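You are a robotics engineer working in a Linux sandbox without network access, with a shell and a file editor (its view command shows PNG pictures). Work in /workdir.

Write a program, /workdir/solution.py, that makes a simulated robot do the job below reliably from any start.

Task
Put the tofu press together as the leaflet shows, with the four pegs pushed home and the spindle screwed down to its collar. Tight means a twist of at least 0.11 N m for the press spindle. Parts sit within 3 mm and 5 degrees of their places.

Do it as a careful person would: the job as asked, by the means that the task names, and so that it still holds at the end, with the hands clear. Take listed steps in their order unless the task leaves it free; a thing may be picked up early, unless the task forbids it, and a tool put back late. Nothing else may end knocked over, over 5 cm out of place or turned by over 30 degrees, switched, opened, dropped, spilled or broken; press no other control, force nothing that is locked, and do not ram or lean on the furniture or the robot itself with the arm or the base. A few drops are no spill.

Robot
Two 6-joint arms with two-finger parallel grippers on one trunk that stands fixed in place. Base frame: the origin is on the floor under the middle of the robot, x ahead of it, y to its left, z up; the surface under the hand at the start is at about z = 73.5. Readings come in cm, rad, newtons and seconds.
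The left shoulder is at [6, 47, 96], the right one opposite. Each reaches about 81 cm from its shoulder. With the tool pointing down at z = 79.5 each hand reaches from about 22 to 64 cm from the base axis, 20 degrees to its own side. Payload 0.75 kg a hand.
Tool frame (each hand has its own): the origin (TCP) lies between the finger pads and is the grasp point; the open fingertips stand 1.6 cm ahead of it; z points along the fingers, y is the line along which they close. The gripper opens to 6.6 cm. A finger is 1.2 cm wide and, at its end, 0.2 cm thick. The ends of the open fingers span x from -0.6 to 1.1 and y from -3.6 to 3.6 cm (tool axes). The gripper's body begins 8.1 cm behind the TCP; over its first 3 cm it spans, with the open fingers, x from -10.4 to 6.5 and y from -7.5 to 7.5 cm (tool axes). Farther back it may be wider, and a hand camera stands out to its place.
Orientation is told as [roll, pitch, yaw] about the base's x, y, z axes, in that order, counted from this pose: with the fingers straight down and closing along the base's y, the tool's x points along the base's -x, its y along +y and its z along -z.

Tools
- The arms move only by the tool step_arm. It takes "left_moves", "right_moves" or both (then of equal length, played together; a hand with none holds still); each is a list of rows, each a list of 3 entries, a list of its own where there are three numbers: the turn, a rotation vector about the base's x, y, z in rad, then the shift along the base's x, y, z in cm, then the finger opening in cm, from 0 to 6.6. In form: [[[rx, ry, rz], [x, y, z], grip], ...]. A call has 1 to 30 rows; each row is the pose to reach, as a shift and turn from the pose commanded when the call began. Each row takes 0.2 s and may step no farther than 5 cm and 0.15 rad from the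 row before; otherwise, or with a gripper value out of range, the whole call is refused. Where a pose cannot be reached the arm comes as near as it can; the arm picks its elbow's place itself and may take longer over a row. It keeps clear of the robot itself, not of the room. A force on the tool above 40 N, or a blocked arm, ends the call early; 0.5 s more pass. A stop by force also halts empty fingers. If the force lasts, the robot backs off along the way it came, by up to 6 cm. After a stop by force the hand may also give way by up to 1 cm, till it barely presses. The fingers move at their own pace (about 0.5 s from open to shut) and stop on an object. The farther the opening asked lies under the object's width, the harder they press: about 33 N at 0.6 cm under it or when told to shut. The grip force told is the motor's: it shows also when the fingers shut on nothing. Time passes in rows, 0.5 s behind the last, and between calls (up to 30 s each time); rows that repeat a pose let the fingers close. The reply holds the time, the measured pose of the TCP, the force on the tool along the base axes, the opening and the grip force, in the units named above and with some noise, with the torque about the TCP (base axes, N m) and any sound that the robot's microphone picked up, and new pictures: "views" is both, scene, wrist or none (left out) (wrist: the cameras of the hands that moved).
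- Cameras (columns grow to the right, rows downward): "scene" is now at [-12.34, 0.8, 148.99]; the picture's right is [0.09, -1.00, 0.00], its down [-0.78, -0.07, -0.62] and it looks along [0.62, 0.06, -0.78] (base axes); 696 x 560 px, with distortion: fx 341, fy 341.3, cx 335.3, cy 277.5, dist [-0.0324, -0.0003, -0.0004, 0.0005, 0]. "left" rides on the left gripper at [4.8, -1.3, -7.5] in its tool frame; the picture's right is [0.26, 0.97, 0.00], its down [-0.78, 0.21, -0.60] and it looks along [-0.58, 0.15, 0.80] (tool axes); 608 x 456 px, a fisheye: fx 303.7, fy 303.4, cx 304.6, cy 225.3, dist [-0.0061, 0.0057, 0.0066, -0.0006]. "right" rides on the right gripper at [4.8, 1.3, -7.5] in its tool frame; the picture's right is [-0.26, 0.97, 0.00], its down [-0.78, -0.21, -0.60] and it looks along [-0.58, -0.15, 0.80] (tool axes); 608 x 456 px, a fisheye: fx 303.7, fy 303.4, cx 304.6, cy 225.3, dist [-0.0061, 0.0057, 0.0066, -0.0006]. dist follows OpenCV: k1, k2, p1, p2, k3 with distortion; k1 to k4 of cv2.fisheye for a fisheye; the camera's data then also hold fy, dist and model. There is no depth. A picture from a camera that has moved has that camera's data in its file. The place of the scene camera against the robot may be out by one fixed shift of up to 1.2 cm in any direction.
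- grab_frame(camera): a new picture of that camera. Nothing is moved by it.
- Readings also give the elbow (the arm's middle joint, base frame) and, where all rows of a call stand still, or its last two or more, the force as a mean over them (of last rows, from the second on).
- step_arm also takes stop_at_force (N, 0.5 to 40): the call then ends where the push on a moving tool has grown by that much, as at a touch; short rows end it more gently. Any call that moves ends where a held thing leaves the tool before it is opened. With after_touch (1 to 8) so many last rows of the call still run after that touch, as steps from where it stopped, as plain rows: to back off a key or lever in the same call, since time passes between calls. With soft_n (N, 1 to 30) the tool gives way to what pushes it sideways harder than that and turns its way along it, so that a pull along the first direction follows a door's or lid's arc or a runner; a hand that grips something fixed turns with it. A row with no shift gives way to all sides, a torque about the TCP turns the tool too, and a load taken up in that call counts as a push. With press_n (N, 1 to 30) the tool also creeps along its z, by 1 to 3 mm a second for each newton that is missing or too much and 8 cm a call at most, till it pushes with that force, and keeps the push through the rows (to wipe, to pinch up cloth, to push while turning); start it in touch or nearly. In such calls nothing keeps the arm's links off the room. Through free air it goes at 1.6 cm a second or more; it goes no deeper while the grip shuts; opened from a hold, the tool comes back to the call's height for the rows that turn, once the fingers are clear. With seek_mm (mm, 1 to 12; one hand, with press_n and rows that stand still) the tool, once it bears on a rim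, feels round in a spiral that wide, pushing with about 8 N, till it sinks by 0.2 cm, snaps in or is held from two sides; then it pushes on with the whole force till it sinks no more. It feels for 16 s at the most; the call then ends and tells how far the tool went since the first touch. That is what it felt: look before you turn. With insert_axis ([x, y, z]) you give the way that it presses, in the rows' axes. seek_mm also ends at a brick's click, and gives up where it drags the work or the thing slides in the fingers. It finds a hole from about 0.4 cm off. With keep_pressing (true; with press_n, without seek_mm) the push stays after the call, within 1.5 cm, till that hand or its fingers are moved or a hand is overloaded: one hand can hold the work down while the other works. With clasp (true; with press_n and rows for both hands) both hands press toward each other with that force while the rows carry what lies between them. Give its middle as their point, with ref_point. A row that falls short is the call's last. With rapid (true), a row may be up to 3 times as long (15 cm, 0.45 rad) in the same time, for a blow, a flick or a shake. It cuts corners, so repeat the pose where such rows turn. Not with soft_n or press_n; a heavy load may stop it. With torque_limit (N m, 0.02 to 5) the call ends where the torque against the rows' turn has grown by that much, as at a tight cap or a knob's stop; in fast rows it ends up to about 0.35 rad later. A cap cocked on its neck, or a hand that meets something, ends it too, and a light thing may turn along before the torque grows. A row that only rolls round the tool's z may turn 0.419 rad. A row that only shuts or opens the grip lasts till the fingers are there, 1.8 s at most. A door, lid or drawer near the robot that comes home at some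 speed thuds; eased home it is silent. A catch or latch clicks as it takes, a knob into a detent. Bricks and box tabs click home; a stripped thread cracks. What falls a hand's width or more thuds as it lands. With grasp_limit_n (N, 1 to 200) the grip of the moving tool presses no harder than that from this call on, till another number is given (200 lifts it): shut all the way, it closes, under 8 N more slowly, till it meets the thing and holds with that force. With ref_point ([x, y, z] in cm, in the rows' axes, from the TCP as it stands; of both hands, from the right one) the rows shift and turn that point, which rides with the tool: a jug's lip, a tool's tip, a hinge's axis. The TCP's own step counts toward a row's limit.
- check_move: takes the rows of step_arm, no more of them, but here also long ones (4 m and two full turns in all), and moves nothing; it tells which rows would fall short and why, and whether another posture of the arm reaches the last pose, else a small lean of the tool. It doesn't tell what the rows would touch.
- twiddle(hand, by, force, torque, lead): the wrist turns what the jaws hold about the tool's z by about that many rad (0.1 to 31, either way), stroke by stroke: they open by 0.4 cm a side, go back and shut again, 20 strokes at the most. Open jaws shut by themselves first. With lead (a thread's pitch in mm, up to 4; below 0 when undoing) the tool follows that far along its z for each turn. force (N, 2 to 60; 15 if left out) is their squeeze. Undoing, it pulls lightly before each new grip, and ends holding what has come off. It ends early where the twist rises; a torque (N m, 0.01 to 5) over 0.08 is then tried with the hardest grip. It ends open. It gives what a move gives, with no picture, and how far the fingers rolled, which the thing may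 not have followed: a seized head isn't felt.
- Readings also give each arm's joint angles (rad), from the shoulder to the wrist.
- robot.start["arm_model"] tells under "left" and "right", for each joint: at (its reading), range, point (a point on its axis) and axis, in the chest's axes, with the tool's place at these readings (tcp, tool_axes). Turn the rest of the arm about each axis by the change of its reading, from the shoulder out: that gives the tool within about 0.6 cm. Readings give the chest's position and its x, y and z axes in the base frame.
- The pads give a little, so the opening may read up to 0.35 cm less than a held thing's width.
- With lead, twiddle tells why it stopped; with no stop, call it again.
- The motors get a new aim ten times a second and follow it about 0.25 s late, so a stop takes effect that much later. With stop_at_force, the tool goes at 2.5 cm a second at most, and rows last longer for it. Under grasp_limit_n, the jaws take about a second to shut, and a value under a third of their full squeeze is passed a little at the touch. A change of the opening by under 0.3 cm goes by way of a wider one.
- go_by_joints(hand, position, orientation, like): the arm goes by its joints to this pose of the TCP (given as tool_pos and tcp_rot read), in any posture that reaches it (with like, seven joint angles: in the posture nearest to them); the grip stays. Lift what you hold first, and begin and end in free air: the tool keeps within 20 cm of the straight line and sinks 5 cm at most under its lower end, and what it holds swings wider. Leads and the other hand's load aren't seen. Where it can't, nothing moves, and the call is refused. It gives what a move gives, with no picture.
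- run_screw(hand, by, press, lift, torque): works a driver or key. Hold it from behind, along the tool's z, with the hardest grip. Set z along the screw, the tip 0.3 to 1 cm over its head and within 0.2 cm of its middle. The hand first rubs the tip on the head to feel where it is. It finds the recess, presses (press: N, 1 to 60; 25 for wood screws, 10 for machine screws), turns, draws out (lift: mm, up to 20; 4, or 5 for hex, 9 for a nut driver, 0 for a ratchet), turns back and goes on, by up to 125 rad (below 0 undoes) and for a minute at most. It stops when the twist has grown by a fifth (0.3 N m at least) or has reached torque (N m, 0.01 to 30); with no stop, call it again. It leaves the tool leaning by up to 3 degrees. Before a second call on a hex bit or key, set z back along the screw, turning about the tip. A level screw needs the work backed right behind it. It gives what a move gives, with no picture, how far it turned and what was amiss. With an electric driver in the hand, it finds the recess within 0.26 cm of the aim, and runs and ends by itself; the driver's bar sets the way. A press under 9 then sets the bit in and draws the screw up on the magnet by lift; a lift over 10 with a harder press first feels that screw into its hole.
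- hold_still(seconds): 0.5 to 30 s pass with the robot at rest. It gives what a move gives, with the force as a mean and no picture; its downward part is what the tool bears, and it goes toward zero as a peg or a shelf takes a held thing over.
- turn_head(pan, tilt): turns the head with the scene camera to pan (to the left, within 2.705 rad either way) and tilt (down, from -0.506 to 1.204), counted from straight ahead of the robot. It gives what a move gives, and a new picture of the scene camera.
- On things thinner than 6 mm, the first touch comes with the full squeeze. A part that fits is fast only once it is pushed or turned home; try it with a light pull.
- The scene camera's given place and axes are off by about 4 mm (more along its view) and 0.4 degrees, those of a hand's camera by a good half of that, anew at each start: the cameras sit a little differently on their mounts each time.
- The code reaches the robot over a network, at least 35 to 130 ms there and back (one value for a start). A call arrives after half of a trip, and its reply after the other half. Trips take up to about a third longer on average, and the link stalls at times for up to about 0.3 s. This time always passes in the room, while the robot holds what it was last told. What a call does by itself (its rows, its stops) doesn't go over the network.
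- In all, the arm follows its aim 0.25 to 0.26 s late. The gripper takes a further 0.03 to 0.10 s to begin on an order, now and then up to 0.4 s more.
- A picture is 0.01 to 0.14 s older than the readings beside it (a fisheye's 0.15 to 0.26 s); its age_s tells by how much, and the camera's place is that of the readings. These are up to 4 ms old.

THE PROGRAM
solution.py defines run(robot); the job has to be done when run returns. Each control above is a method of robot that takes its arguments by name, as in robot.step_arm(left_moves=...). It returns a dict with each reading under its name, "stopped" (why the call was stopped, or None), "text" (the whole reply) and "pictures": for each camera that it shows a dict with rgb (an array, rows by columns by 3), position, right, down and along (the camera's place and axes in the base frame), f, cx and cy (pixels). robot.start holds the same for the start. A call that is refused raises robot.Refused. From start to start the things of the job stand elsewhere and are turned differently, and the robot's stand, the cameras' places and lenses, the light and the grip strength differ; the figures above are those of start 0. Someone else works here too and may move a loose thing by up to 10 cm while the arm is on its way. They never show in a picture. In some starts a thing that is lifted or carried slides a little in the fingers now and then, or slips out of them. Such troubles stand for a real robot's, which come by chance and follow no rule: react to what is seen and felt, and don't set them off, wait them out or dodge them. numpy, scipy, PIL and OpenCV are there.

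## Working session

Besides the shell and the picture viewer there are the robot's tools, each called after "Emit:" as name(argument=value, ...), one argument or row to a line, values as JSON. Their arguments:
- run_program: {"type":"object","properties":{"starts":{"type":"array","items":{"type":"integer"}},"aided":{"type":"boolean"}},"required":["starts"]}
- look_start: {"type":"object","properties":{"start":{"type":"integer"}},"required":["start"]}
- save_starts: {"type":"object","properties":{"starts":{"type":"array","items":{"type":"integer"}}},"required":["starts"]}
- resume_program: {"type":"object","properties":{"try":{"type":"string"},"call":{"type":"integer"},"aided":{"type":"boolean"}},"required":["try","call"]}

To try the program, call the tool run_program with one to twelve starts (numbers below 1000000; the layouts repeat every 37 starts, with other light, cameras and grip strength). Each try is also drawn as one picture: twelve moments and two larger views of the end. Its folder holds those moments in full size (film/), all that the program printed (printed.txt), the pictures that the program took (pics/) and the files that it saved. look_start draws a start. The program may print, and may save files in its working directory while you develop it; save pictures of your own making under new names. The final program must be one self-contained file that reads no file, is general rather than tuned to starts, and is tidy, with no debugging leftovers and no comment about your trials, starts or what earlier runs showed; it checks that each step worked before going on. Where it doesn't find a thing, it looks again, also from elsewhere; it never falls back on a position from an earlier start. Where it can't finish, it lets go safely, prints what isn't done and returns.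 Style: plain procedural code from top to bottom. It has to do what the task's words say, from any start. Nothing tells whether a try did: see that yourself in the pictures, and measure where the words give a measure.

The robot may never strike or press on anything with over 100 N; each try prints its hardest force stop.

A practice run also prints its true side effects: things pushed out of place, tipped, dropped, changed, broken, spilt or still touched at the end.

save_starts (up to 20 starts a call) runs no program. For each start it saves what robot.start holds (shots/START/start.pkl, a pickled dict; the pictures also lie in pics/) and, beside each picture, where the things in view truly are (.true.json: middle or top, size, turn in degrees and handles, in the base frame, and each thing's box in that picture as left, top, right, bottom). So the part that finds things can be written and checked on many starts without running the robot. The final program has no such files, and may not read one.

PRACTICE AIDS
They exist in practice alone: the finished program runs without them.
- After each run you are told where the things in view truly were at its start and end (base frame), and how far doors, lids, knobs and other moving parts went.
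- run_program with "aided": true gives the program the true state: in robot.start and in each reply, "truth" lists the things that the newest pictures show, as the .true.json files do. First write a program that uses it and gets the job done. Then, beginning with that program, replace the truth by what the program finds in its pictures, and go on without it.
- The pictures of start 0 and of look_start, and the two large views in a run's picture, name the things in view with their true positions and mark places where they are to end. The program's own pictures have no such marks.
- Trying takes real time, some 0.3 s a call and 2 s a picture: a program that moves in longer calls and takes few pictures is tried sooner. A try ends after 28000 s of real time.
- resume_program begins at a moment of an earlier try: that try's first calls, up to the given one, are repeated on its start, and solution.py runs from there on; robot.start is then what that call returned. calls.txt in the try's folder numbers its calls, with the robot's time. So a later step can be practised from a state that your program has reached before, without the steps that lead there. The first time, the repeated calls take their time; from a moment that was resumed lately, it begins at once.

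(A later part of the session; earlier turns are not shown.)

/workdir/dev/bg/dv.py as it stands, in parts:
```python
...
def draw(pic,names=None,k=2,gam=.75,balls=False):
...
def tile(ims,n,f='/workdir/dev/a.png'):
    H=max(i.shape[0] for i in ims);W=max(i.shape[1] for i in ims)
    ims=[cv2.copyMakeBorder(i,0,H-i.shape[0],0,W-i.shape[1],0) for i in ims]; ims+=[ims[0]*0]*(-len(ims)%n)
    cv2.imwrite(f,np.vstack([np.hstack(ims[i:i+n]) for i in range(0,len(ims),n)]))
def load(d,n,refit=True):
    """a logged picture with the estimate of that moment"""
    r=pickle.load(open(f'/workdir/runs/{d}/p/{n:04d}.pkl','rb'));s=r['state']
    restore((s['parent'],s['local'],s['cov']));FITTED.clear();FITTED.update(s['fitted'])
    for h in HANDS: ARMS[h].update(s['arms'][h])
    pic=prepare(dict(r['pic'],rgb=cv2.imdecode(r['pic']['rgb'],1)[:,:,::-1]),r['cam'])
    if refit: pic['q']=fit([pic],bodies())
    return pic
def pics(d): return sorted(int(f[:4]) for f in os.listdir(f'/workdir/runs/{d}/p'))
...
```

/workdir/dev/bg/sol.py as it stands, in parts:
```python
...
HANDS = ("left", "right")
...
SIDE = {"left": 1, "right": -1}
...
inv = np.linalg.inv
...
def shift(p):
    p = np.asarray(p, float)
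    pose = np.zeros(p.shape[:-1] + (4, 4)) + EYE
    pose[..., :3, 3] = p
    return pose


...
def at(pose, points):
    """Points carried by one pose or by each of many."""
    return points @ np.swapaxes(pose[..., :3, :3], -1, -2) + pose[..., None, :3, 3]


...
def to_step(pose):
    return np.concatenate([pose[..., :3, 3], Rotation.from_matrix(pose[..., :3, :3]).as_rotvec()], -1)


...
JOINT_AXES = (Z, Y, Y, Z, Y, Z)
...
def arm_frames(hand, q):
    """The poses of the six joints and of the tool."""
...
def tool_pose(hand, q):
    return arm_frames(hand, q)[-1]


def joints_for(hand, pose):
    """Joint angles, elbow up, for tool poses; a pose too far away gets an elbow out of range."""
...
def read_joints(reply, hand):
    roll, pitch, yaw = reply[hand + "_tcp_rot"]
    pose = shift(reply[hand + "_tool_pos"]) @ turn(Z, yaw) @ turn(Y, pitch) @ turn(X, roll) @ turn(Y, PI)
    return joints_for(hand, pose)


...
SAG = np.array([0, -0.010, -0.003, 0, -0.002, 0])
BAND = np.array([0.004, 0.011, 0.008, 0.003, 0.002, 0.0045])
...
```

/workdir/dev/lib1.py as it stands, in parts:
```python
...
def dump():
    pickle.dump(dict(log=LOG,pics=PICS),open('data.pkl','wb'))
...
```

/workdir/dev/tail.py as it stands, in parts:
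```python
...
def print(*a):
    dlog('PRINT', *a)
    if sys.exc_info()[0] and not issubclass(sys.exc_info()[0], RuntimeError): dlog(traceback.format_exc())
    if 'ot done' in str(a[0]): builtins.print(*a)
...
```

```bash
cd /workdir/dev; ./lg 011_start55 318 375 | cut -c1-150; python - <<'E'
from dv import *
d='011_start55'
for n in pics(d):
    if 325<n<345:
        r=pickle.load(open(f'/workdir/runs/{d}/p/{n:04d}.pkl','rb'));print(n,r['cam'],[(t['name'][-4:],t['centre'],t['yaw']) for t in (r['truth'] or []) if t['name'] in('press bed',) or 'peg' in t['name'] and t['centre'][2]>77])
E
```

```text
 320 423.9 REGAIN peg 4 True
 320 423.9 LOOK lr 0.7s bed:264/0.74 peg 1:20/0.51 peg 2:59/0.71 peg 3:17/0.87 peg 4:95/0.75 bed [-8.06 -0.36 91.7] mis[0.08 -0.28 7.69][-0.8 -1.2 -0.
 321 426.0 line_up.settle l n4 e[-0.09 0.04 0.02] F[-7.6,12.9,3.2] mis[-0.03 0. 5.74][0. -0.1 -0.2]
 322 427.4 line_up.settle l n4 e[0.09 0.02 -0.08] F[-8.2,13.1,2.6] mis[0.07 -0.08 5.06][-0.1 -0.3 0.2]
 323 428.7 line_up.settle l n4 e[-0.04 0.01 -0.] F[-8.3,13.7,3.5] mis[-0.02 0. 5.19][0.1 0.1 -0.2]
 326 429.4 LOOK lr 0.2s bed:332/0.71 peg 2:39/0.76 peg 3:17/0.87 peg 4:107/0.75 bed [-8.06 -0.35 91.69] mis[0.02 0.01 5.22][0.3 0.3 -0.]
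 327 430.4 place.start_in l n1 e[-0.53 -0.3 -0.03] F[-9.7,13.9,3.2] mis[0.28 0.17 4.59][0.4 -0.2 -0.1]
 330 431.2 LOOK lr 0.2s bed:323/0.72 peg 2:37/0.75 peg 3:17/0.87 peg 4:102/0.72 bed [-8.04 -0.34 91.76] mis[0.31 0.19 4.62][0.6 -0.1 -0.1]
 331 435.8 start_in.rub l n19 e[-0.43 -0.13 -0.26] F[-10.5,15.0,2.9] mis[0.26 -0.21 4.61][-0.4 -0.3 -0.4]
 334 436.6 LOOK lr 0.2s bed:317/0.72 peg 2:36/0.73 peg 3:17/0.87 peg 4:98/0.74 bed [-8.04 -0.34 91.76] mis[0.29 -0.18 4.62][-0.4 -0.3 -0.4]
 335 437.8 place.glide l n2 e[0. 0.13 -0.45] F[8.9,-15.2,-0.5] mis[0.15 -0.43 5.79][0.2 -0.3 -0.4]
 336 442.4 watch.travel r n19 e[-0.05 0.07 -0.31] F[10.6,3.9,-5.4] mis[0.1 -0.4 5.84][0.2 -0.3 -0.4]
 339 443.1 REGAIN peg 4 True
 339 443.1 LOOK lr 0.9s bed:309/0.72 peg 1:10/0.52 peg 3:11/0.81 peg 4:99/0.76 bed [-8.02 -0.34 91.75] mis[0.13 -0.43 5.89][-0.1 -0.7 -0.4]
 340 445.5 line_up.settle l n4 e[-0.03 0.02 0.07] F[-7.9,14.7,2.9] mis[-0.06 0.09 5.68][0.2 0. -0.1]
 341 447.0 line_up.settle l n4 e[0.14 -0.08 0.05] F[-7.6,13.6,3.4] mis[0.04 0.07 5.02][-0.3 0. -0.1]
 342 448.4 line_up.settle l n4 e[-0.04 0.04 0.01] F[-8.3,13.5,3.2] mis[-0.08 0.02 5.19][0.2 0.4 0.2]
 343 449.7 line_up.settle l n4 e[-0.03 0.03 0.01] F[-8.9,13.3,2.2] mis[-0.01 0.04 5.18][0.2 -0.2 0.2]
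 346 450.5 LOOK lr 0.2s bed:334/0.70 peg 3:11/0.81 peg 4:101/0.76 bed [-8.01 -0.34 91.78] mis[0.04 0.03 5.2][0.1 -0.3 0.2]
 347 451.6 place.start_in l n1 e[-0.52 -0.31 -0.04] F[-11.9,14.6,3.0] mis[0.32 0.14 4.58][0. -0.4 -0.1]
 350 452.3 LOOK lr 0.2s bed:300/0.72 peg 3:11/0.81 peg 4:96/0.71 bed [-8. -0.35 91.92] mis[0.33 0.15 4.63][0.1 -0.2 -0.1]
 351 457.0 start_in.rub l n19 e[-0.41 -0.18 -0.41] F[-9.9,11.5,2.2] mis[0.4 -0.33 4.6][-0.5 -0.4 -0.4]
 354 457.8 LOOK lr 0.2s bed:298/0.71 peg 3:11/0.82 peg 4:101/0.74 bed [-7.98 -0.35 91.96] mis[0.37 -0.28 4.63][0. -0.1 -0.4]
 355 459.0 place.glide l n2 e[-0.06 0.02 -0.71] F[8.7,-16.1,1.0] mis[0.37 -0.64 5.86][-0.1 -0.3 -0.6]
 356 462.2 watch.travel r n12 e[-0.05 0.13 0.13] F[4.2,2.3,-4.4] mis[0.35 -0.57 5.88][-0.1 -0.4 -0.6]
 359 463.0 REGAIN peg 4 True
 359 463.0 LOOK lr 0.9s bed:356/0.71 peg 4:90/0.76 bed [-7.99 -0.35 92.01] mis[0.32 -0.54 5.88][0.1 -0.5 -0.6]
 360 465.2 line_up.settle l n4 e[0.07 -0.08 -0.05] F[-7.8,14.4,2.8] mis[0.08 -0.01 5.59][-0.1 -0.1 -0.2]
 361 466.6 line_up.settle l n4 e[-0.12 0.08 0.06] F[-8.7,12.9,3.0] mis[-0.13 0.03 5.26][0.1 0. 0.3]
 362 467.9 line_up.settle l n4 e[-0.01 0.03 -0.11] F[-9.1,13.6,2.8] mis[0. -0.12 5.16][-0.1 0. -0.2]
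 363 469.3 line_up.settle l n4 e[0.04 0. -0.02] F[-7.7,13.1,2.9] mis[-0.03 -0.01 5.11][-0. 0.2 0.2]
 366 470.1 LOOK lr 0.2s bed:370/0.72 peg 3:14/0.77 peg 4:87/0.75 bed [-7.99 -0.35 92.01] mis[0.06 -0.02 5.12][-0. 0.1 0.2]
 367 471.7 line_up.settle l n4 e[0.15 0.08 0.09] F[-8.4,14.0,3.2] mis[-0.11 0.03 5.][-0.1 -0.2 -0.]
 368 473.0 line_up.settle l n4 e[-0.01 -0.04 0.06] F[-8.6,13.9,3.5] mis[-0.02 0.08 5.17][0. 0. -0.1]
 369 474.4 line_up.settle l n4 e[-0.03 0.06 -0.01] F[-8.7,13.6,3.4] mis[-0.05 -0.04 5.17][-0.1 -0.1 -0.1]
 372 475.1 LOOK lr 0.2s bed:371/0.72 peg 3:15/0.82 peg 4:89/0.73 bed [-7.99 -0.35 92.01] mis[-0.02 -0.05 5.17][-0.1 -0.1 -0.]
 373 476.1 place.start_in l n1 e[-0.54 -0.34 -0.15] F[-11.1,15.2,3.4] mis[0.36 0.06 4.6][0.2 -0.3 0.2]
326 right [(' bed', [53.5, 7.1, 77.5], -88.0), (' peg', [48.0, -4.6, 78.7], 90.0), (' peg', [52.5, 18.6, 78.6], 91.0)]
329 left [(' bed', [53.5, 7.1, 77.5], -88.0), (' peg', [48.6, -4.9, 78.7], 91.0), (' peg', [52.5, 18.6, 78.6], 91.0)]
330 right [(' bed', [53.5, 7.1, 77.5], -88.0), (' peg', [48.6, -4.9, 78.7], 91.0), (' peg', [52.5, 18.6, 78.6], 91.0)]
333 left [(' bed', [53.5, 7.1, 77.5], -88.0), (' peg', [48.6, -4.7, 78.4], 94.0), (' peg', [52.5, 18.6, 78.6], 91.0)]
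334 right [(' bed', [53.5, 7.1, 77.5], -88.0), (' peg', [48.6, -4.7, 78.4], 94.0), (' peg', [52.5, 18.6, 78.6], 91.0)]
338 left [(' bed', [53.5, 7.1, 77.5], -88.0), (' peg', [47.4, -4.5, 78.3], 92.0), (' peg', [52.5, 18.6, 78.6], 91.0)]
339 right [(' bed', [53.5, 7.1, 77.5], -88.0), (' peg', [47.4, -4.5, 78.3], 92.0), (' peg', [52.5, 18.6, 78.6], 91.0)]
```

```bash
cd /workdir/dev; ./lg 011_start49 690 760 'start_in|push_home|rub|LOOK|GRIP' | sed 's/LOOK.* bed \[/LOOK [/' | cut -c1-130; ./lg 011_start49 660 690 GRIP; ./lg 011_start49 930 958 'start_in|push_home|rub|LOOK|GRIP' | sed 's/LOOK.* bed \[/LOOK [/' | cut -c1-130; cat > j7.py <<'E'
from dv import *
import glob
def calls(d):
    f=open(f'/workdir/runs/{d}/calls.pkl','rb');o=[]
    try:
        while 1:o.append(pickle.load(f))
    except EOFError: return o
def jac(h,q,p=None):
    fr=arm_frames(h,q);p=fr[6][:3,3] if p is None else p
    ax=np.array([f[:3,a] for f,a in zip(fr,JOINT_AXES)])
    return np.hstack([np.cross(ax,p-np.array([f[:3,3] for f in fr[:6]])),ax]).T
if __name__=='__main__':
  for d in ('011_start49','011_start55','011_start58'):
    C=calls(d)
    for h in HANDS:
        A=[];B=[]
        for c,nx in zip(C,C[1:]):
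            if c['k']=='step_arm' and h+'_moves' in c['kw'] and not c['r']['stopped']:
                q=read_joints(c['r'],h);w=np.r_[np.array(c['r'][h+'_force'])/100,c['r'][h+'_ft_torque']]
                A.append(nx['arms'][h]['command']-q);B.append(-jac(h,q).T@w)
        A,B=np.array(A),np.array(B);P=[np.polyfit(A[:,j],B[:,j],1) for j in range(6)]
        print(d,h,'kp',np.array(P)[:,0].round(1),'off',np.array(P)[:,1].round(2),'res',np.array([np.std(B[:,j]-np.polyval(P[j],A[:,j])) for j in range(6)]).round(2))
E
python j7.py
```

```text
 692 866.1 LOOK [-8.27 0.08 89.71] mis[0.03 -0.09 5.26][-0.6 -0.3 -0.2]
 693 870.9 push_home.rub l n19 e[0.01 -0.04 0.56] F[-7.0,11.9,1.2] mis[0.02 -0.09 5.37][-0.5 -0. -0.3]
 694 871.9 push_home.glide l n2 e[0.05 -0.21 1.] F[-3.4,5.3,2.7] mis[0.12 -0.33 5.37][-1.4 -0.5 0.]
 697 872.7 LOOK [-8.28 0.09 89.72] mis[0.08 -0.36 5.34][-1.3 -0.7 0.2]
 698 877.5 push_home.rub l n19 e[-0.05 -0.05 0.57] F[-11.2,19.0,0.0] mis[-0.04 -0.1 5.46][-0.5 -0. -0.3]
 699 878.5 push_home.glide l n2 e[0.08 -0.23 0.94] F[1.5,-2.6,2.6] mis[0.15 -0.35 5.38][-1.3 -0.6 -0.2]
 702 879.3 LOOK [-8.27 0.09 89.7] mis[0.1 -0.34 5.38][-1.2 -0.5 -0.1]
 707 883.9 LOOK [-8.28 0.09 89.71] mis[-0.02 -0.19 8.02][-0.7 0.1 -0.5]
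 712 888.4 LOOK [-8.28 0.09 89.7] mis[0.04 0.04 6.6][0.1 -0.1 -0.2]
 713 889.8 place.start_in l n1 e[-0.03 0.01 -0.] F[9.9,-19.9,-3.0] mis[0.01 -0.01 5.45][-0.6 -0.2 -0.1]
 716 890.6 LOOK [-8.27 0.1 89.71] mis[-0.03 0. 5.53][-0.6 -0.4 -0.3]
 717 892.0 push_home.glide l n2 e[0.03 -0.03 0.61] F[-9.9,18.3,-1.0] mis[0.07 -0.09 5.24][-0.6 -0.3 0.1]
 720 892.8 LOOK [-8.27 0.1 89.69] mis[0.06 -0.07 5.25][-0.6 -0.4 0.1]
 721 897.6 push_home.rub l n19 e[0.06 -0.07 0.6] F[-10.6,20.2,0.7] mis[0.08 -0.12 5.4][-0.5 -0.1 0.2]
 722 898.7 push_home.glide l n2 e[-0.01 -0.07 0.23] F[3.9,-7.2,1.5] mis[0. -0.14 4.58][-0.7 -0.1 0.]
 725 899.5 LOOK [-8.27 0.11 89.69] mis[-0.06 -0.02 4.47][-0.3 0.2 0.2]
 726 904.2 push_home.rub l n19 e[-0.11 -0.09 0.16] F[-5.4,10.0,-1.4] mis[-0.11 -0.1 4.18][-0.1 0.1 -0.2]
 727 905.2 push_home.glide l n2 e[-0.01 0.1 0.17] F[-10.2,17.3,1.3] mis[-0.02 0.09 3.74][-0.2 0.1 0.3]
 730 906.1 LOOK [-8.26 0.1 89.63] mis[-0. 0.13 3.74][-0.1 0.1 0.4]
 731 910.9 push_home.rub l n19 e[-0.11 -0.06 0.53] F[-9.2,16.2,0.2] mis[-0.09 -0.09 3.82][-0.3 -0.1 -0.]
 732 911.9 push_home.glide l n2 e[0.16 -0.21 0.96] F[-0.9,0.1,3.9] mis[0.24 -0.33 3.81][-1.2 -0.7 0.1]
 735 912.7 LOOK [-8.25 0.11 89.67] mis[0.07 -0.33 3.8][-1.3 -0.6 0.]
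 736 917.5 push_home.rub l n19 e[-0.11 -0.09 0.44] F[-9.2,15.8,-0.2] mis[-0.1 -0.16 3.79][-0.6 0. -0.]
 737 918.5 push_home.glide l n2 e[0.04 -0.37 1.05] F[1.5,-4.7,2.9] mis[0.1 -0.52 3.96][-1.6 -0.4 0.1]
 740 919.3 LOOK [-8.26 0.11 89.6] mis[0.08 -0.49 3.91][-1.5 -0.5 0.1]
 745 924.3 LOOK [-8.28 0.1 89.7] mis[0.04 -0.16 7.5][-0.5 -0.5 -0.2]
 751 930.2 LOOK [-8.28 0.1 89.67] mis[-0.01 -0.02 6.61][-0. -0.1 -0.1]
 752 931.4 place.start_in l n1 e[-0.07 0.05 -0.17] F[8.5,-16.6,-1.0] mis[-0.05 0.05 5.28][-0.2 -0.3 -0.1]
 755 932.2 LOOK [-8.26 0.1 89.66] mis[-0.05 0.06 5.27][-0.3 -0.2 -0.3]
 756 933.6 push_home.glide l n2 e[0.01 0.03 0.71] F[-7.0,13.1,1.4] mis[0.05 -0.03 5.08][-0.7 -0.4 0.2]
 759 934.5 LOOK [-8.26 0.1 89.7] mis[0.03 -0.03 5.1][-0.7 -0.2 -0.]
 760 939.3 push_home.rub l n19 e[-0.16 -0.03 0.03] F[-8.5,13.8,-0.8] mis[-0.19 -0.05 4.68][-0.1 0.3 -0.2]
 670 838.6 GRIP left short side 2 w 1.0 1.1 at [-0.62 0. 5.07] z [0.64 -0. -0.77] tilt 40 off [0.06 -0. 0.01 0. 0. -0.]
 930 1124.6 place.start_in l n1 e[-0.05 0.04 -0.21] F[9.8,-20.7,-2.1] mis[-0.07 0.14 5.23][-0.2 -0. 0.]
 933 1125.4 LOOK [-8.26 0.07 89.67] mis[-0.04 0.13 5.23][-0.2 -0.2 0.1]
 934 1126.8 push_home.glide l n2 e[0.01 0.01 0.25] F[-9.7,17.0,1.3] mis[0.02 -0.04 4.58][-0.5 -0.1 0.1]
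 937 1127.6 LOOK [-8.26 0.07 89.65] mis[-0.01 -0.07 4.59][-0.6 -0.1 0.2]
 938 1129.2 push_home.glide l n3 e[-0.03 0.08 0.17] F[-1.9,5.0,1.7] mis[-0.02 0.04 3.16][-0.5 -0.1 0.3]
 941 1130.0 LOOK [-8.25 0.07 89.61] mis[-0.01 0.03 3.14][-0.5 -0.2 0.3]
 942 1131.7 push_home.glide l n3 e[0.06 -0.1 0.56] F[-2.8,3.5,3.1] mis[0.08 -0.19 2.09][-0.9 -0.1 0.3]
 945 1132.5 LOOK [-8.25 0.05 89.59] mis[0.06 -0.13 2.08][-0.9 -0.2 0.2]
 946 1134.1 push_home.glide l n3 e[0.07 -0.04 0.33] F[-7.5,15.3,2.9] mis[0.08 -0.1 0.82][-0.7 -0.1 0.4]
 949 1134.9 LOOK [-8.22 0.05 89.55] mis[0.05 -0.11 0.8][-0.7 -0. 0.2]
 950 1136.3 push_home.glide l n2 e[0.05 -0.06 0.48] F[-12.3,19.8,4.0] mis[0.06 -0.13 0.08][-0.8 -0.1 0.4]
 953 1137.1 LOOK [-8.2 0.03 89.56] mis[0.07 -0.11 0.03][-0.7 -0.2 0.2]
 958 1141.2 LOOK [-8.2 0.01 89.62] mis[0.05 -0.09 0.05][-0.6 0.1 0.1]
011_start49 left kp [ 63.3  11.6  71.    1.  -18.1   0.5] off [-0.05  0.2  -1.05  0.04 -0.85  0.01] res [1.29 1.33 2.27 0.28 2.29 0.08]
011_start49 right kp [130.3  92.7 120.8   3.3   0.7   1. ] off [ 0.32  1.01  1.    0.03  0.38 -0.  ] res [1.69 1.37 1.71 0.37 2.18 0.08]
011_start55 left kp [101.6  19.2  54.7   4.8 -27.5   2.6] off [-0.04  0.55 -0.83 -0.01 -0.37  0.04] res [1.62 1.37 2.56 0.31 2.73 0.08]
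011_start55 right kp [16.6 59.4 71.1  2.  -2.8  1.3] off [-0.17  0.47 -0.02 -0.03 -0.45 -0.01] res [1.37 1.34 1.87 0.35 1.97 0.11]
011_start58 left kp [34.1 11.  18.5  0.7 -1.1  0.5] off [ 0.03  0.3  -0.35 -0.02 -0.38  0.01] res [0.97 1.43 2.66 0.3  2.14 0.08]
011_start58 right kp [ 22.4  51.9 131.    7.4 -28.9   0.3] off [-0.06  0.62  0.68  0.01 -0.16 -0.  ] res [1.05 1.32 1.62 0.35 1.79 0.1 ]
```

```bash
cd /workdir/dev; cat > j8.py <<'E'
from j7 import *
d,a,b,h=sys.argv[1],int(sys.argv[2]),int(sys.argv[3]),sys.argv[4]
C=calls(d)
for c,nx in zip(C,C[1:]):
    if a<=c['n']<=b and c['k']=='step_arm' and h+'_moves' in c['kw']:
        q=read_joints(c['r'],h);dc=nx['arms'][h]['command']-c['arms'][h]['command']
        if np.abs(dc).max()>1e-9 or len(c['kw'][h+'_moves'])>1: print(c['n'],len(c['kw'][h+'_moves']),'dq',((q-c['arms'][h]['read'])*1e3).round().astype(int),'c-q',((nx['arms'][h]['command']-q)*1e3).round().astype(int),'way',nx['arms'][h]['way'].astype(int),c['r'][h+'_force'],c['r'][h+'_ft_torque'])
print(q.round(2),nx['arms'][h]['sag'])
E
python j8.py 011_start49 706 741 left; python - <<'E'
from dv import *
d='011_start49';ims=[]
for n in (696,697,739,740):
    p=load(d,n);ims.append(draw(p,k=1.3) if n==740 else cv2.resize(p['rgb'][:,:,::-1],None,fx=1.3,fy=1.3))
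tile(ims,2)
E
```

```text
708 4 dq [  0   8  18  14  -8 -19] c-q [  3 -59  40  17 -36 -23] way [ 1 -1  1  1 -1 -1] [11.8, -22.1, -2.7] [0.02, 0.06, -0.04]
709 4 dq [-1  9 -1  3 -6 -1] c-q [  3 -59  40  17 -35 -27] way [ 1 -1  1  1 -1 -1] [12.0, -22.6, -2.1] [0.1, 0.1, -0.01]
713 1 dq [  1  -6  51  11 -44 -37] c-q [ -1 -55  34  18 -32 -21] way [ 0 -1  1  1 -1 -1] [9.9, -19.9, -3.0] [0.12, 0.03, 0.03]
717 2 dq [  0  17 -24  -2  10   0] c-q [ -1 -25  19  10 -28 -12] way [ 0  1 -1 -1  1  1] [-9.9, 18.3, -1.0] [-0.12, -0.02, 0.01]
721 19 dq [  1   7 -21  -8  13  12] c-q [  3 -32  33  15 -37 -18] way [ 0  1  1  1 -1 -1] [-10.6, 20.2, 0.7] [-0.06, -0.12, 0.03]
722 2 dq [  0  -1  29   7 -26 -19] c-q [ -1 -27  27  17 -24 -16] way [ 0  1  1  1 -1 -1] [3.9, -7.2, 1.5] [0.05, 0.12, 0.08]
726 19 dq [-2  4  2  4 -6  1] c-q [  5 -34  25  15 -32 -21] way [ 1  1  1  1 -1 -1] [-5.4, 10.0, -1.4] [0.01, -0.06, 0.11]
727 2 dq [  2   2  11   5  -8 -15] c-q [  2 -31  35  19 -37 -22] way [ 1  1  1  1 -1 -1] [-10.2, 17.3, 1.3] [-0.04, -0.05, 0.01]
731 19 dq [-3 -4  7  3 -9 -1] c-q [  5 -26  19  12 -33 -17] way [ 1  1 -1  1 -1 -1] [-9.2, 16.2, 0.2] [0.06, -0.06, 0.13]
732 2 dq [  2   2   2   7 -18 -16] c-q [  3 -22  23  14 -27 -17] way [ 1  1 -1  1 -1 -1] [-0.9, 0.1, 3.9] [0.12, 0.11, 0.04]
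736 19 dq [  0   1  -7 -10  15  16] c-q [  4 -25  15  15 -26 -13] way [ 0  1 -1  1 -1 -1] [-9.2, 15.8, -0.2] [-0.11, -0.14, 0.03]
737 2 dq [  0   3  -7   3 -10 -11] c-q [  0 -22  27  21 -28 -18] way [ 0  1 -1  1 -1 -1] [1.5, -4.7, 2.9] [0.14, 0.16, 0.04]
741 3 dq [ -1 -32 -50 -24  80  71] c-q [  1 -50   6   6 -18  -5] way [ 0 -1 -1 -1  1  1] [-0.5, -0.1, -5.4] [-0.03, -0.12, 0.05]
[-1.07  1.02  0.63  0.7   1.17  1.94] [-0.002 -0.022  0.034 -0.    -0.041  0.026]
```

View /workdir/dev/a.png

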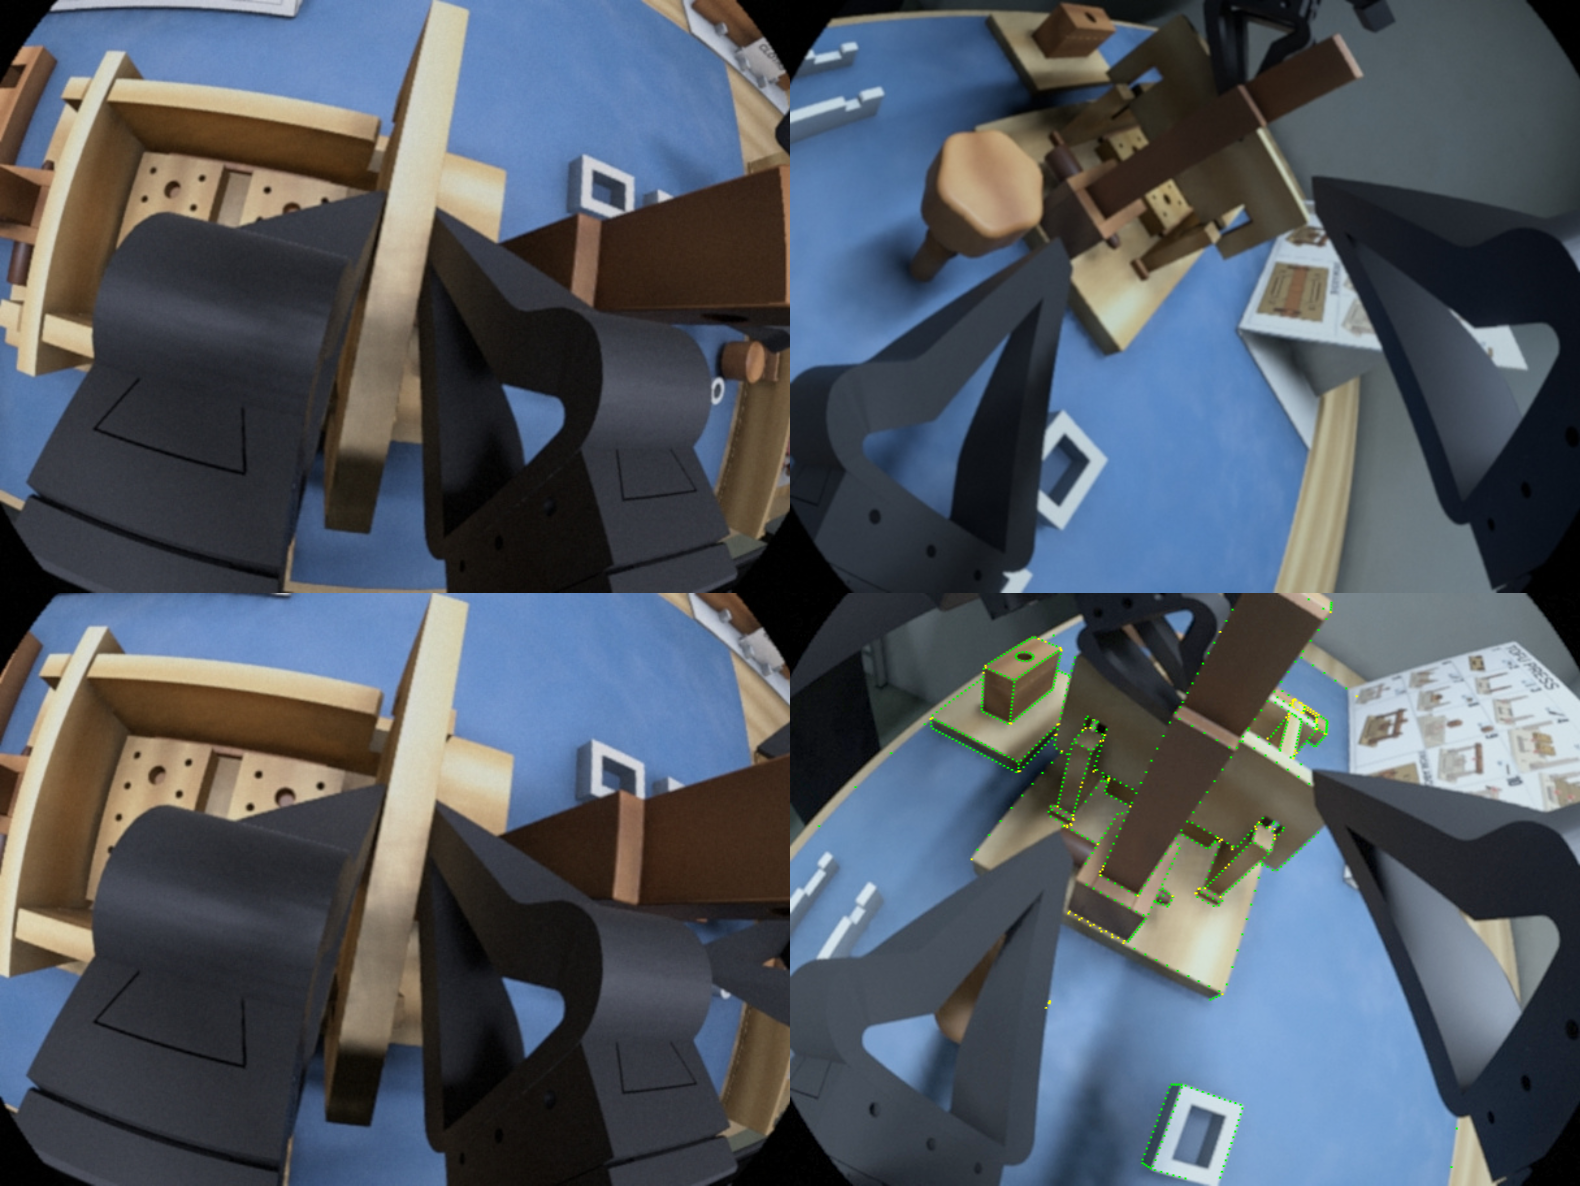

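```bash
cd /workdir/dev; cat > j9.py <<'E'
from j7 import *
ims=[]
for d in sys.argv[1:]:
  C=calls(d)
  for h in HANDS:
    im=np.full((300,800,3),255,np.uint8);N=len(C)
    for y in (75,225): cv2.line(im,(0,y),(800,y),(0,0,0))
    for y in (50,100,200,250): cv2.line(im,(0,y),(800,y),(220,220,220))
    for c,nx in zip(C,C[1:]):
        if c['k']=='step_arm' and h+'_moves' in c['kw'] and len(c['kw'][h+'_moves'])>3 and np.abs(nx['arms'][h]['way']).sum()>4:
            q=read_joints(c['r'],h);A=tool_pose(h,q+BAND*nx['arms'][h]['way']+SAG);B=tool_pose(h,nx['arms'][h]['command'])
            e=np.r_[(B-A)[:3,3],to_step(inv(A)@B)[3:]*50]
            for k in range(6): cv2.circle(im,(int(c['n']/N*800),int(75+150*(k//3)-25*e[k])),1,[(0,0,255),(0,160,0),(255,0,0)][k%3],-1)
    cv2.putText(im,d+' '+h+f' N={N}',(5,15),0,.5,(0,0,0));ims.append(im)
tile(ims,2)
E
python j9.py 011_start49 011_start55 011_start58 011_start56
```

```text
(no output)
```

View /workdir/dev/a.png

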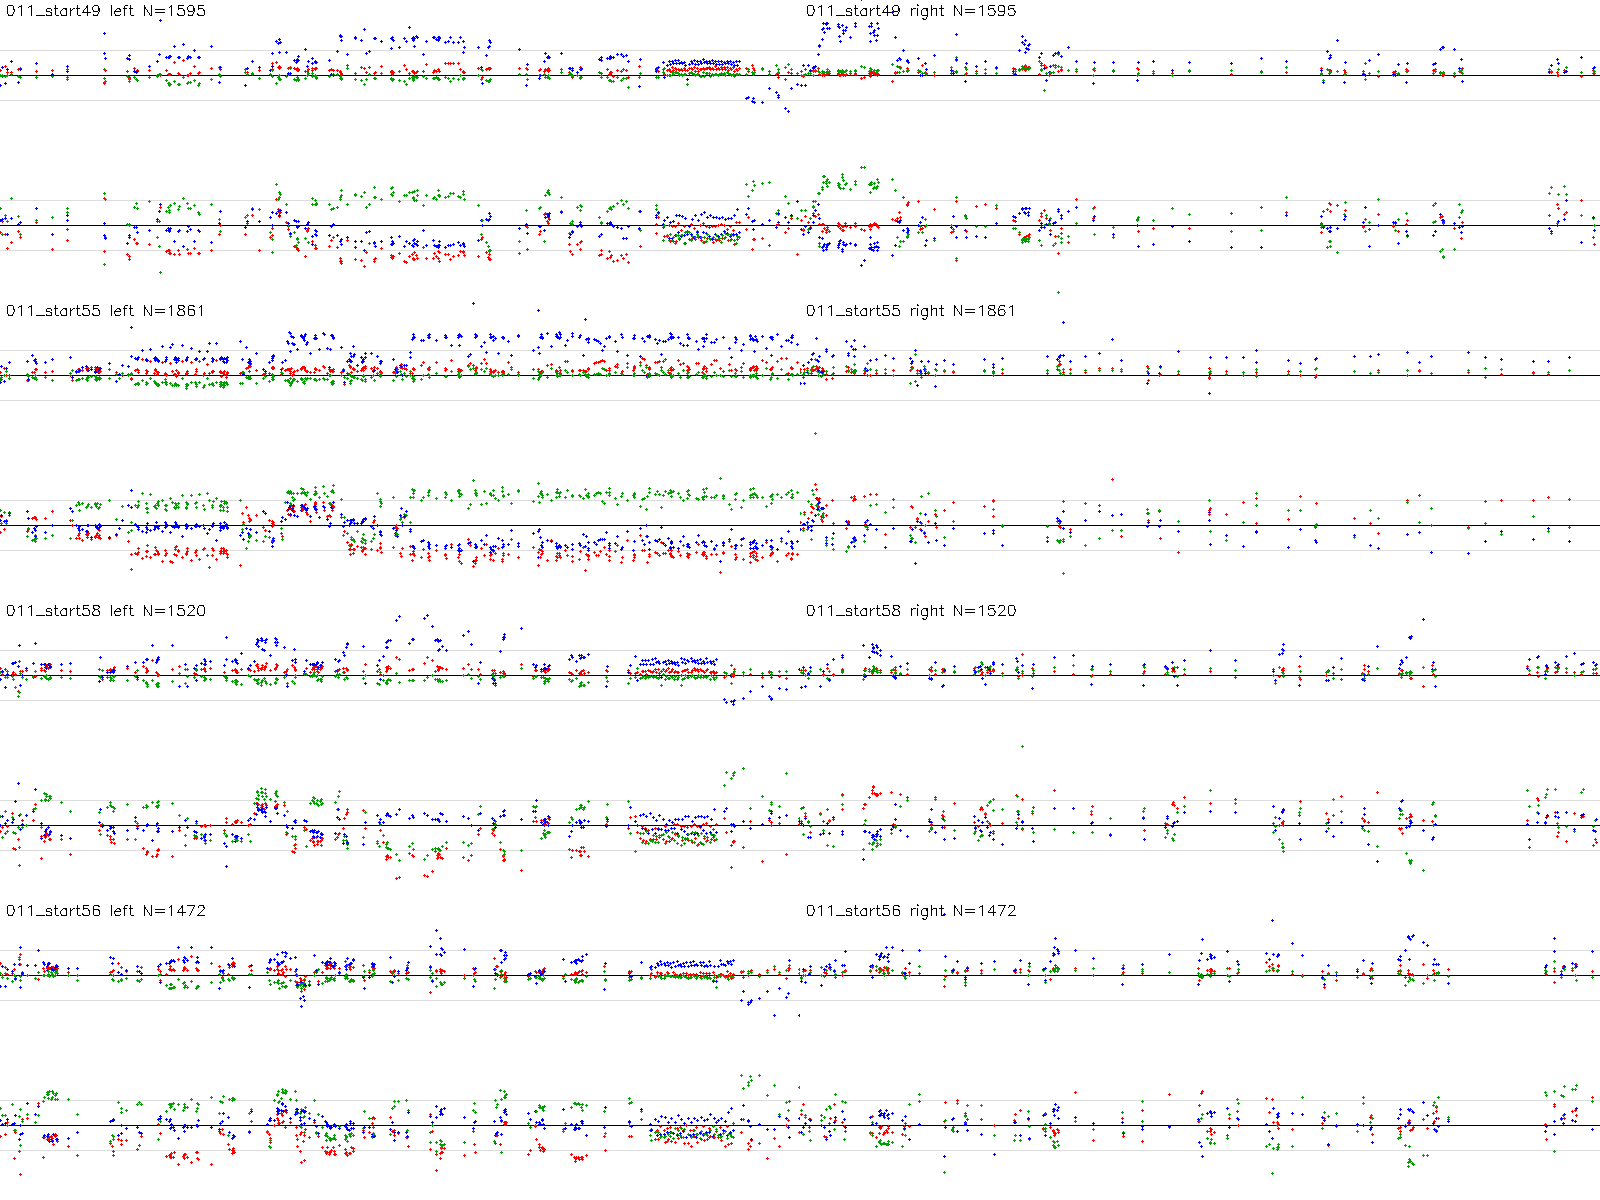

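```bash
cd /workdir/dev; cat > j10.py <<'E'
from j7 import *
def levers(h,q):
    """gravity torque features per joint for unit masses at elbow, wrist, hand"""
    fr=arm_frames(h,q);P=[fr[2][:3,3],fr[4][:3,3],at(fr[6],np.array([[-1.,0,-11]]))[0]]
    return np.array([jac(h,q,p)[2]*(np.arange(6)<m) for p,m in zip(P,(2,4,6))])*-1/30
def samples(d,h):
    C=calls(d);who={}
    for l in open(f'/workdir/runs/{d}/log.txt'):
        w=l.split()
        if len(w)>3 and w[0].isdigit() and '.' in w[2]: who[int(w[0])]=w[2]
    S=[]
    for c,nx in zip(C,C[1:]):
        if c['r'].get('stopped'): break
        if c['k']=='step_arm' and h+'_moves' in c['kw'] and c['n'] in who:
            rows=c['kw'][h+'_moves'];T0=tool_pose(h,c['arms'][h]['command']);T=[T0]
            for a,b,g in rows:
                t=shift(T0[:3,3]+b);t[:3,:3]=Rotation.from_rotvec(a).as_matrix()@T0[:3,:3];T.append(t)
            S.append(dict(n=c['n'],who=who[c['n']],cmd=joints_for(h,np.array(T)),q0=c['arms'][h]['read'],q=read_joints(c['r'],h),way=nx['arms'][h]['way'],held=c['r'][h+'_gripper_force']>3,F=c['r'][h+'_force']))
    return S
if __name__=='__main__':
    D={(d,h):samples(d,h) for d in sorted(os.path.basename(p) for p in glob.glob('/workdir/runs/011_*')) for h in HANDS}
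    pickle.dump(D,open('j10.pkl','wb'))
E
python j10.py; cat > j11.py <<'E'
from j10 import *
D=pickle.load(open('j10.pkl','rb'))
M=np.array([.5,.5,1.])
def feats(h,s):
    q=s['q'];g=M@levers(h,q);w=s['way'];J=jac(h,s['cmd'][-1]);R=tool_pose(h,q)[:3,:3]
    B=np.eye(6);B[3:,3:]=R
    O=np.linalg.solve(J,B)*[1,1,1,.01,.01,.01]
    return np.hstack([O,np.diag(g)[:,1:5]*1e-3,np.diag(w)*1e-3,np.diag(w*np.abs(g))[:,1:5]*1e-3])
np.set_printoptions(precision=1,linewidth=200)
if __name__=='__main__':
 for (d,h),S in D.items():
    S=[s for s in S if s['who'].split('.')[1] in('settle','travel') or s['who']=='reach_for.glide']
    A=np.vstack([feats(h,s) for s in S]);y=np.concatenate([s['cmd'][-1]-s['q'] for s in S]);j=np.tile(np.arange(6),len(S))
    ok=np.concatenate([(s['way']!=0)&((s['cmd'][-1]-s['cmd'][max(0,len(s['cmd'])-3)])*s['way']>.009) for s in S])
    A,y,j=A[ok],y[ok],j[ok];w=np.ones(len(y))
    for _ in range(6):
        p=np.linalg.lstsq(A*w[:,None],y*w,rcond=None)[0];r=y-A@p;sd=np.array([1.48*np.median(abs(r[j==k])) for k in range(6)]);w=1/np.hypot(sd[j],r/2)
    print(d[-2:],h[0],len(S),'off',p[:3]*10,p[3:6]*10,'sag',p[6:10],'b',p[10:16],'bl',p[16:],'sd',sd*1e3)
E
python j11.py
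```

```text
41 l 27 off [ 0.7  0.4 -4.2] [-8.2  3.8 -1.8] sag [ -9.4  -5.2 -81.2 -14.5] b [ 3.7 -1.4  1.5  1.5  5.7  5.2] bl [  6.1   5.5 -48.1  -4. ] sd [1.6 5.  5.2 1.  3.9 3.3]
41 r 21 off [-0.9 -0.7 -2.6] [5.6 4.5 2.6] sag [-6.6 -7.1  5.8 -2. ] b [ 6.   0.6  1.4  4.3  4.5 10.1] bl [  4.5   9.9  37.  -25.1] sd [2.1 3.3 9.8 6.9 2.  8.5]
42 l 83 off [-0.1  0.3 -3.7] [-5.7  6.3  1.6] sag [ -8.   -5.5 -55.5 -16.2] b [ 5.3  5.1 15.   1.8  5.6  7. ] bl [ 2.9 -3.9 -9.8 -7.9] sd [1.8 2.4 3.5 4.4 3.6 4.9]
42 r 79 off [-0.4  0.3 -3.4] [ 6.5  4.  -0.6] sag [ -7.7  -7.6 -34.8 -23.7] b [3.7 2.9 4.8 2.  2.2 6.9] bl [3.6 3.  4.6 3.3] sd [1.9 2.2 2.9 2.6 3.  4.1]
49 l 159 off [-0.2  1.1 -3.3] [-7.3  4.4  1.5] sag [ -7.1  -8.7 -21.1 -22.3] b [3.2 0.3 6.2 2.9 2.1 5.6] bl [ 4.7  2.8 15.5 12.8] sd [1.7 3.2 4.9 4.  4.3 5.2]
49 r 146 off [-0.3 -0.4 -2.7] [ 5.   4.3 -0. ] sag [ -7.   -8.1 -30.2 -22.1] b [ 4.3  2.4 12.3  2.4  2.6  5.1] bl [ 3.5 -2.1  7.7  1.4] sd [1.3 2.6 4.9 4.2 4.7 5.5]
53 l 43 off [-1.2  1.2 -2.7] [-6.   4.8  2.8] sag [ -6.   -8.6 -16.  -30.3] b [ 5.2  2.6 16.   1.4  5.6  5.2] bl [  3.4  -6.   47.5 -16.1] sd [3.  2.5 3.5 5.  3.1 4.8]
53 r 34 off [ 0.1 -0.5 -4.8] [7.5 5.1 1.7] sag [ -7.6  -5.6 -21.3 -20.9] b [3.3 1.5 6.4 1.5 2.1 4.6] bl [ 3.5  0.3 23.8  7.4] sd [1.1 2.5 3.7 2.8 4.  4. ]
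55 l 314 off [-0.9  0.9 -3.5] [-6.1  4.8  0.6] sag [ -7.4  -8.8 -30.7 -22.6] b [ 4.8 -2.2  1.1  2.3  2.8  6.3] bl [ 6.   7.3  6.8 20.5] sd [2.1 4.8 8.3 3.6 6.3 5. ]
55 r 95 off [-0.2  0.2 -3.6] [7.4 5.  0.7] sag [ -7.9  -6.2 -29.4 -17.5] b [4.5 1.4 4.8 1.1 2.4 6.5] bl [ 4.4  2.7 15.3  1.8] sd [2.  3.  5.8 4.  3.9 4.4]
56 l 221 off [-0.  -0.1 -4.9] [-8.2  6.  -0.8] sag [ -6.6  -7.3 -27.1 -12.7] b [5.8 2.6 8.5 0.5 3.5 6.3] bl [  2.7   0.6  37.3 -11. ] sd [2.6 4.2 5.8 3.3 5.6 4.1]
56 r 133 off [-0.5 -0.6 -3.1] [5.2 2.6 0.1] sag [ -7.9  -7.5 -23.7 -26.6] b [ 5.2 -0.   7.2  2.6  1.8  6.7] bl [ 5.3  1.5 11.1 12.8] sd [2.3 3.6 5.1 4.4 4.  4.4]
58 l 206 off [-0.3  0.5 -3.8] [-5.1  4.8  0.1] sag [ -7.3  -8.5 -37.5 -15. ] b [4.1 2.2 5.9 3.3 2.4 6.1] bl [4.1 2.6 0.2 7.4] sd [2.  3.2 5.9 3.5 3.9 3.8]
58 r 124 off [-0.6 -0.5 -4.2] [6.9 5.4 0.6] sag [ -7.   -8.2 -34.  -18.3] b [ 5.4 -0.2  5.   3.8  2.8  6.8] bl [ 4.6  3.  -2.4  2.7] sd [1.7 3.  3.9 3.6 3.9 3.7]
60 l 75 off [ 0.  -0.4 -3.8] [-6.9  4.1  2.1] sag [ -7.8  -7.5 -26.5 -12.8] b [ 4.8  5.7 15.   5.5  1.5  5.5] bl [ 2.7 -3.7 -8.8 19. ] sd [2.3 3.4 4.3 4.1 4.  5.3]
60 r 33 off [-0.1  0.1 -3.6] [5.5 4.7 1.1] sag [ -7.2  -7.  -38.1 -16.2] b [ 2.8 -2.8  3.   6.2  1.1  6.3] bl [  5.5   4.7 -19.1  14.4] sd [1.5 4.2 4.6 2.8 3.3 4.6]
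63 l 58 off [-0.4  0.5 -5.9] [-8.5  8.  -0.1] sag [ -8.3  -6.8 -36.2 -23. ] b [ 3.3 -1.  -0.1  0.7  3.5  3.9] bl [ 5.5  6.3 23.1  3.4] sd [3.4 2.5 4.6 3.  3.1 6.1]
63 r 43 off [ 0.5  0.2 -3.9] [5.8 4.8 0.6] sag [ -8.3  -5.8 -32.4  -9.8] b [ 5.   2.2 -0.2  1.6  2.6  5.1] bl [4.1 7.  8.5 8.6] sd [1.8 2.7 3.3 3.2 3.6 2.8]
66 l 37 off [ 0.2  0.8 -4.1] [-5.8  4.5 -2.1] sag [ -7.4  -7.8 -32.1 -13.7] b [ 3.9 -0.1  6.6  5.6  5.7  5.8] bl [  4.5  -0.2 -20.4 -22.4] sd [3.7 2.  2.7 1.8 3.8 3.5]
66 r 70 off [-0.7  0.1 -3.7] [5.1 3.7 2.7] sag [ -8.2  -8.2 -33.2 -15.3] b [ 4.   1.  12.7  3.2  2.1  4.4] bl [ 4.4 -1.3  5.6  3.7] sd [2.  3.9 5.9 3.5 3.8 4. ]
```

```bash
cd /workdir/dev; cat > j12.py <<'E'
from j10 import *
D=pickle.load(open('j10.pkl','rb'))
np.set_printoptions(precision=1,linewidth=200)
def lev(h,q):
    fr=arm_frames(h,q);P=[fr[2][:3,3],fr[4][:3,3],*at(fr[6],np.array([[0,0,-11.],[10,0,-11],[0,10*SIDE[h],-11]]))]
    L=np.array([jac(h,q,p)[2]*(np.arange(6)<m) for p,m in zip(P,(2,4,6,6,6))])*-1/30;L[3:]-=L[2];return L
IDX=[(0,1),(1,1),(2,1),(1,2),(2,2),(2,3),(3,3),(2,4),(3,4),(3,5),(4,5)]
def sagf(h,q):
    L=lev(h,q);F=np.zeros((6,len(IDX)))
    for k,(m,j) in enumerate(IDX): F[j,k]=L[m,j]*1e-3
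    return F
def cart(h,q):
    B=np.eye(6);B[3:,3:]=tool_pose(h,q)[:3,:3].T;return B@jac(h,q)
A=[];y=[];j=[];meta=[]
for (d,h),S in D.items():
    q0=S[0]['q0']
    for s in S:
        if s['who'].split('.')[1] in('settle','travel') or s['who']=='reach_for.glide':
            O=np.linalg.solve(cart(h,s['cmd'][-1]),cart(h,q0));g=np.array([.5,.5,1,0,0])@lev(h,s['q']);w=s['way']
            step=(s['cmd'][-1]-s['cmd'][-2])*w
            F=np.hstack([sagf(h,s['q'])-O@sagf(h,q0),np.diag(w)*1e-3,np.diag(w*abs(g))[:,1:3]*1e-3]);t=s['cmd'][-1]-s['q']-O@SAG
            ok=(w!=0)&((s['cmd'][-1]-s['cmd'][max(0,len(s['cmd'])-3)])*w>.009)
            for k in np.nonzero(ok)[0]: A.append(F[k]);y.append(t[k]);j.append(k);meta.append((step[k],w[k],s['q'][k],int(d[-2:])*2+(h=='left'),s['q'][2],g[k],s['held']))
A,y,j,meta=map(np.array,(A,y,j,meta));w=np.ones(len(y))
for _ in range(8):
    p=np.linalg.lstsq(A*w[:,None],y*w,rcond=None)[0];r=y-A@p;sd=np.array([1.48*np.median(abs(r[j==k])) for k in range(6)]);w=1/np.hypot(sd[j],r/2)
print(list(zip(IDX,p.round(1).tolist())),p[len(IDX):],sd*1e3)
for k in range(6):
    m=j==k;e=[0,.006,.01,.015,.022,.032,.05,.2]
    print(k,'band resid by step',[ (round(1e3*np.median(x),1),round(1480*np.median(abs(x-np.median(x))),1)) if len(x)>8 else None for a,b in zip(e,e[1:]) for x in [(r*meta[:,1])[m&(meta[:,0]>a)&(meta[:,0]<=b)]]].__repr__().replace('np.float64',''))
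ims=[]
for key in (49*2+1,56*2+1,58*2):
  for k in range(6):
    im=np.full((200,500,3),255,np.uint8);m=(j==k)&(meta[:,3]==key);x=meta[m,2];cv2.line(im,(0,100),(500,100),(0,0,0))
    for a,b,c in zip(x,r[m],meta[m,1]): cv2.circle(im,(int(10+480*(a-x.min())/np.ptp(x)),int(100-5e3*b)),2,(0,0,255) if c>0 else (255,0,0),-1)
    cv2.putText(im,f'{key//2} j{k} {x.min():.2f}..{x.max():.2f}',(5,15),0,.5,(0,0,0));ims.append(im)
tile([ims[i+6*k] for i in range(6) for k in range(3)],3)
E
python j12.py
```

```text
[((0, 1), -12.4), ((1, 1), 12.4), ((2, 1), -18.3), ((1, 2), 10.4), ((2, 2), -19.8), ((2, 3), -30.7), ((3, 3), -1.6), ((2, 4), -22.1), ((3, 4), 0.8), ((3, 5), 1.2), ((4, 5), 1.4)] [4.6 4.6 4.  3.6 3.7 6.3 3.2 3.9] [2.3 4.1 6.3 4.2 4.5 5. ]
0 band resid by step [((0.5), (2.0)), ((0.4), (1.9)), ((-0.2), (2.3)), ((-1.8), (2.3)), ((-1.5), (1.7)), None, None]
1 band resid by step [((-1.2), (4.1)), ((0.3), (4.7)), ((-0.4), (3.6)), ((0.7), (3.5)), ((-0.4), (4.0)), ((1.7), (2.9)), ((1.4), (6.6))]
2 band resid by step [((-1.0), (4.2)), ((-0.8), (4.8)), ((-0.9), (5.5)), ((-0.1), (4.5)), ((0.2), (5.6)), ((0.3), (7.5)), ((4.2), (12.5))]
3 band resid by step [((-0.5), (3.2)), ((-0.6), (4.0)), ((-0.5), (4.1)), ((-0.0), (4.2)), ((0.8), (4.8)), ((2.0), (5.5)), ((4.3), (6.8))]
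4 band resid by step [((-1.6), (3.9)), ((-1.3), (3.7)), ((-0.8), (4.1)), ((-0.0), (4.6)), ((0.5), (4.2)), ((1.6), (5.1)), ((1.6), (9.0))]
5 band resid by step [((-1.0), (3.6)), ((-1.0), (4.1)), ((0.1), (4.0)), ((0.3), (4.6)), ((0.0), (5.6)), ((0.5), (6.1)), ((1.4), (7.1))]
```

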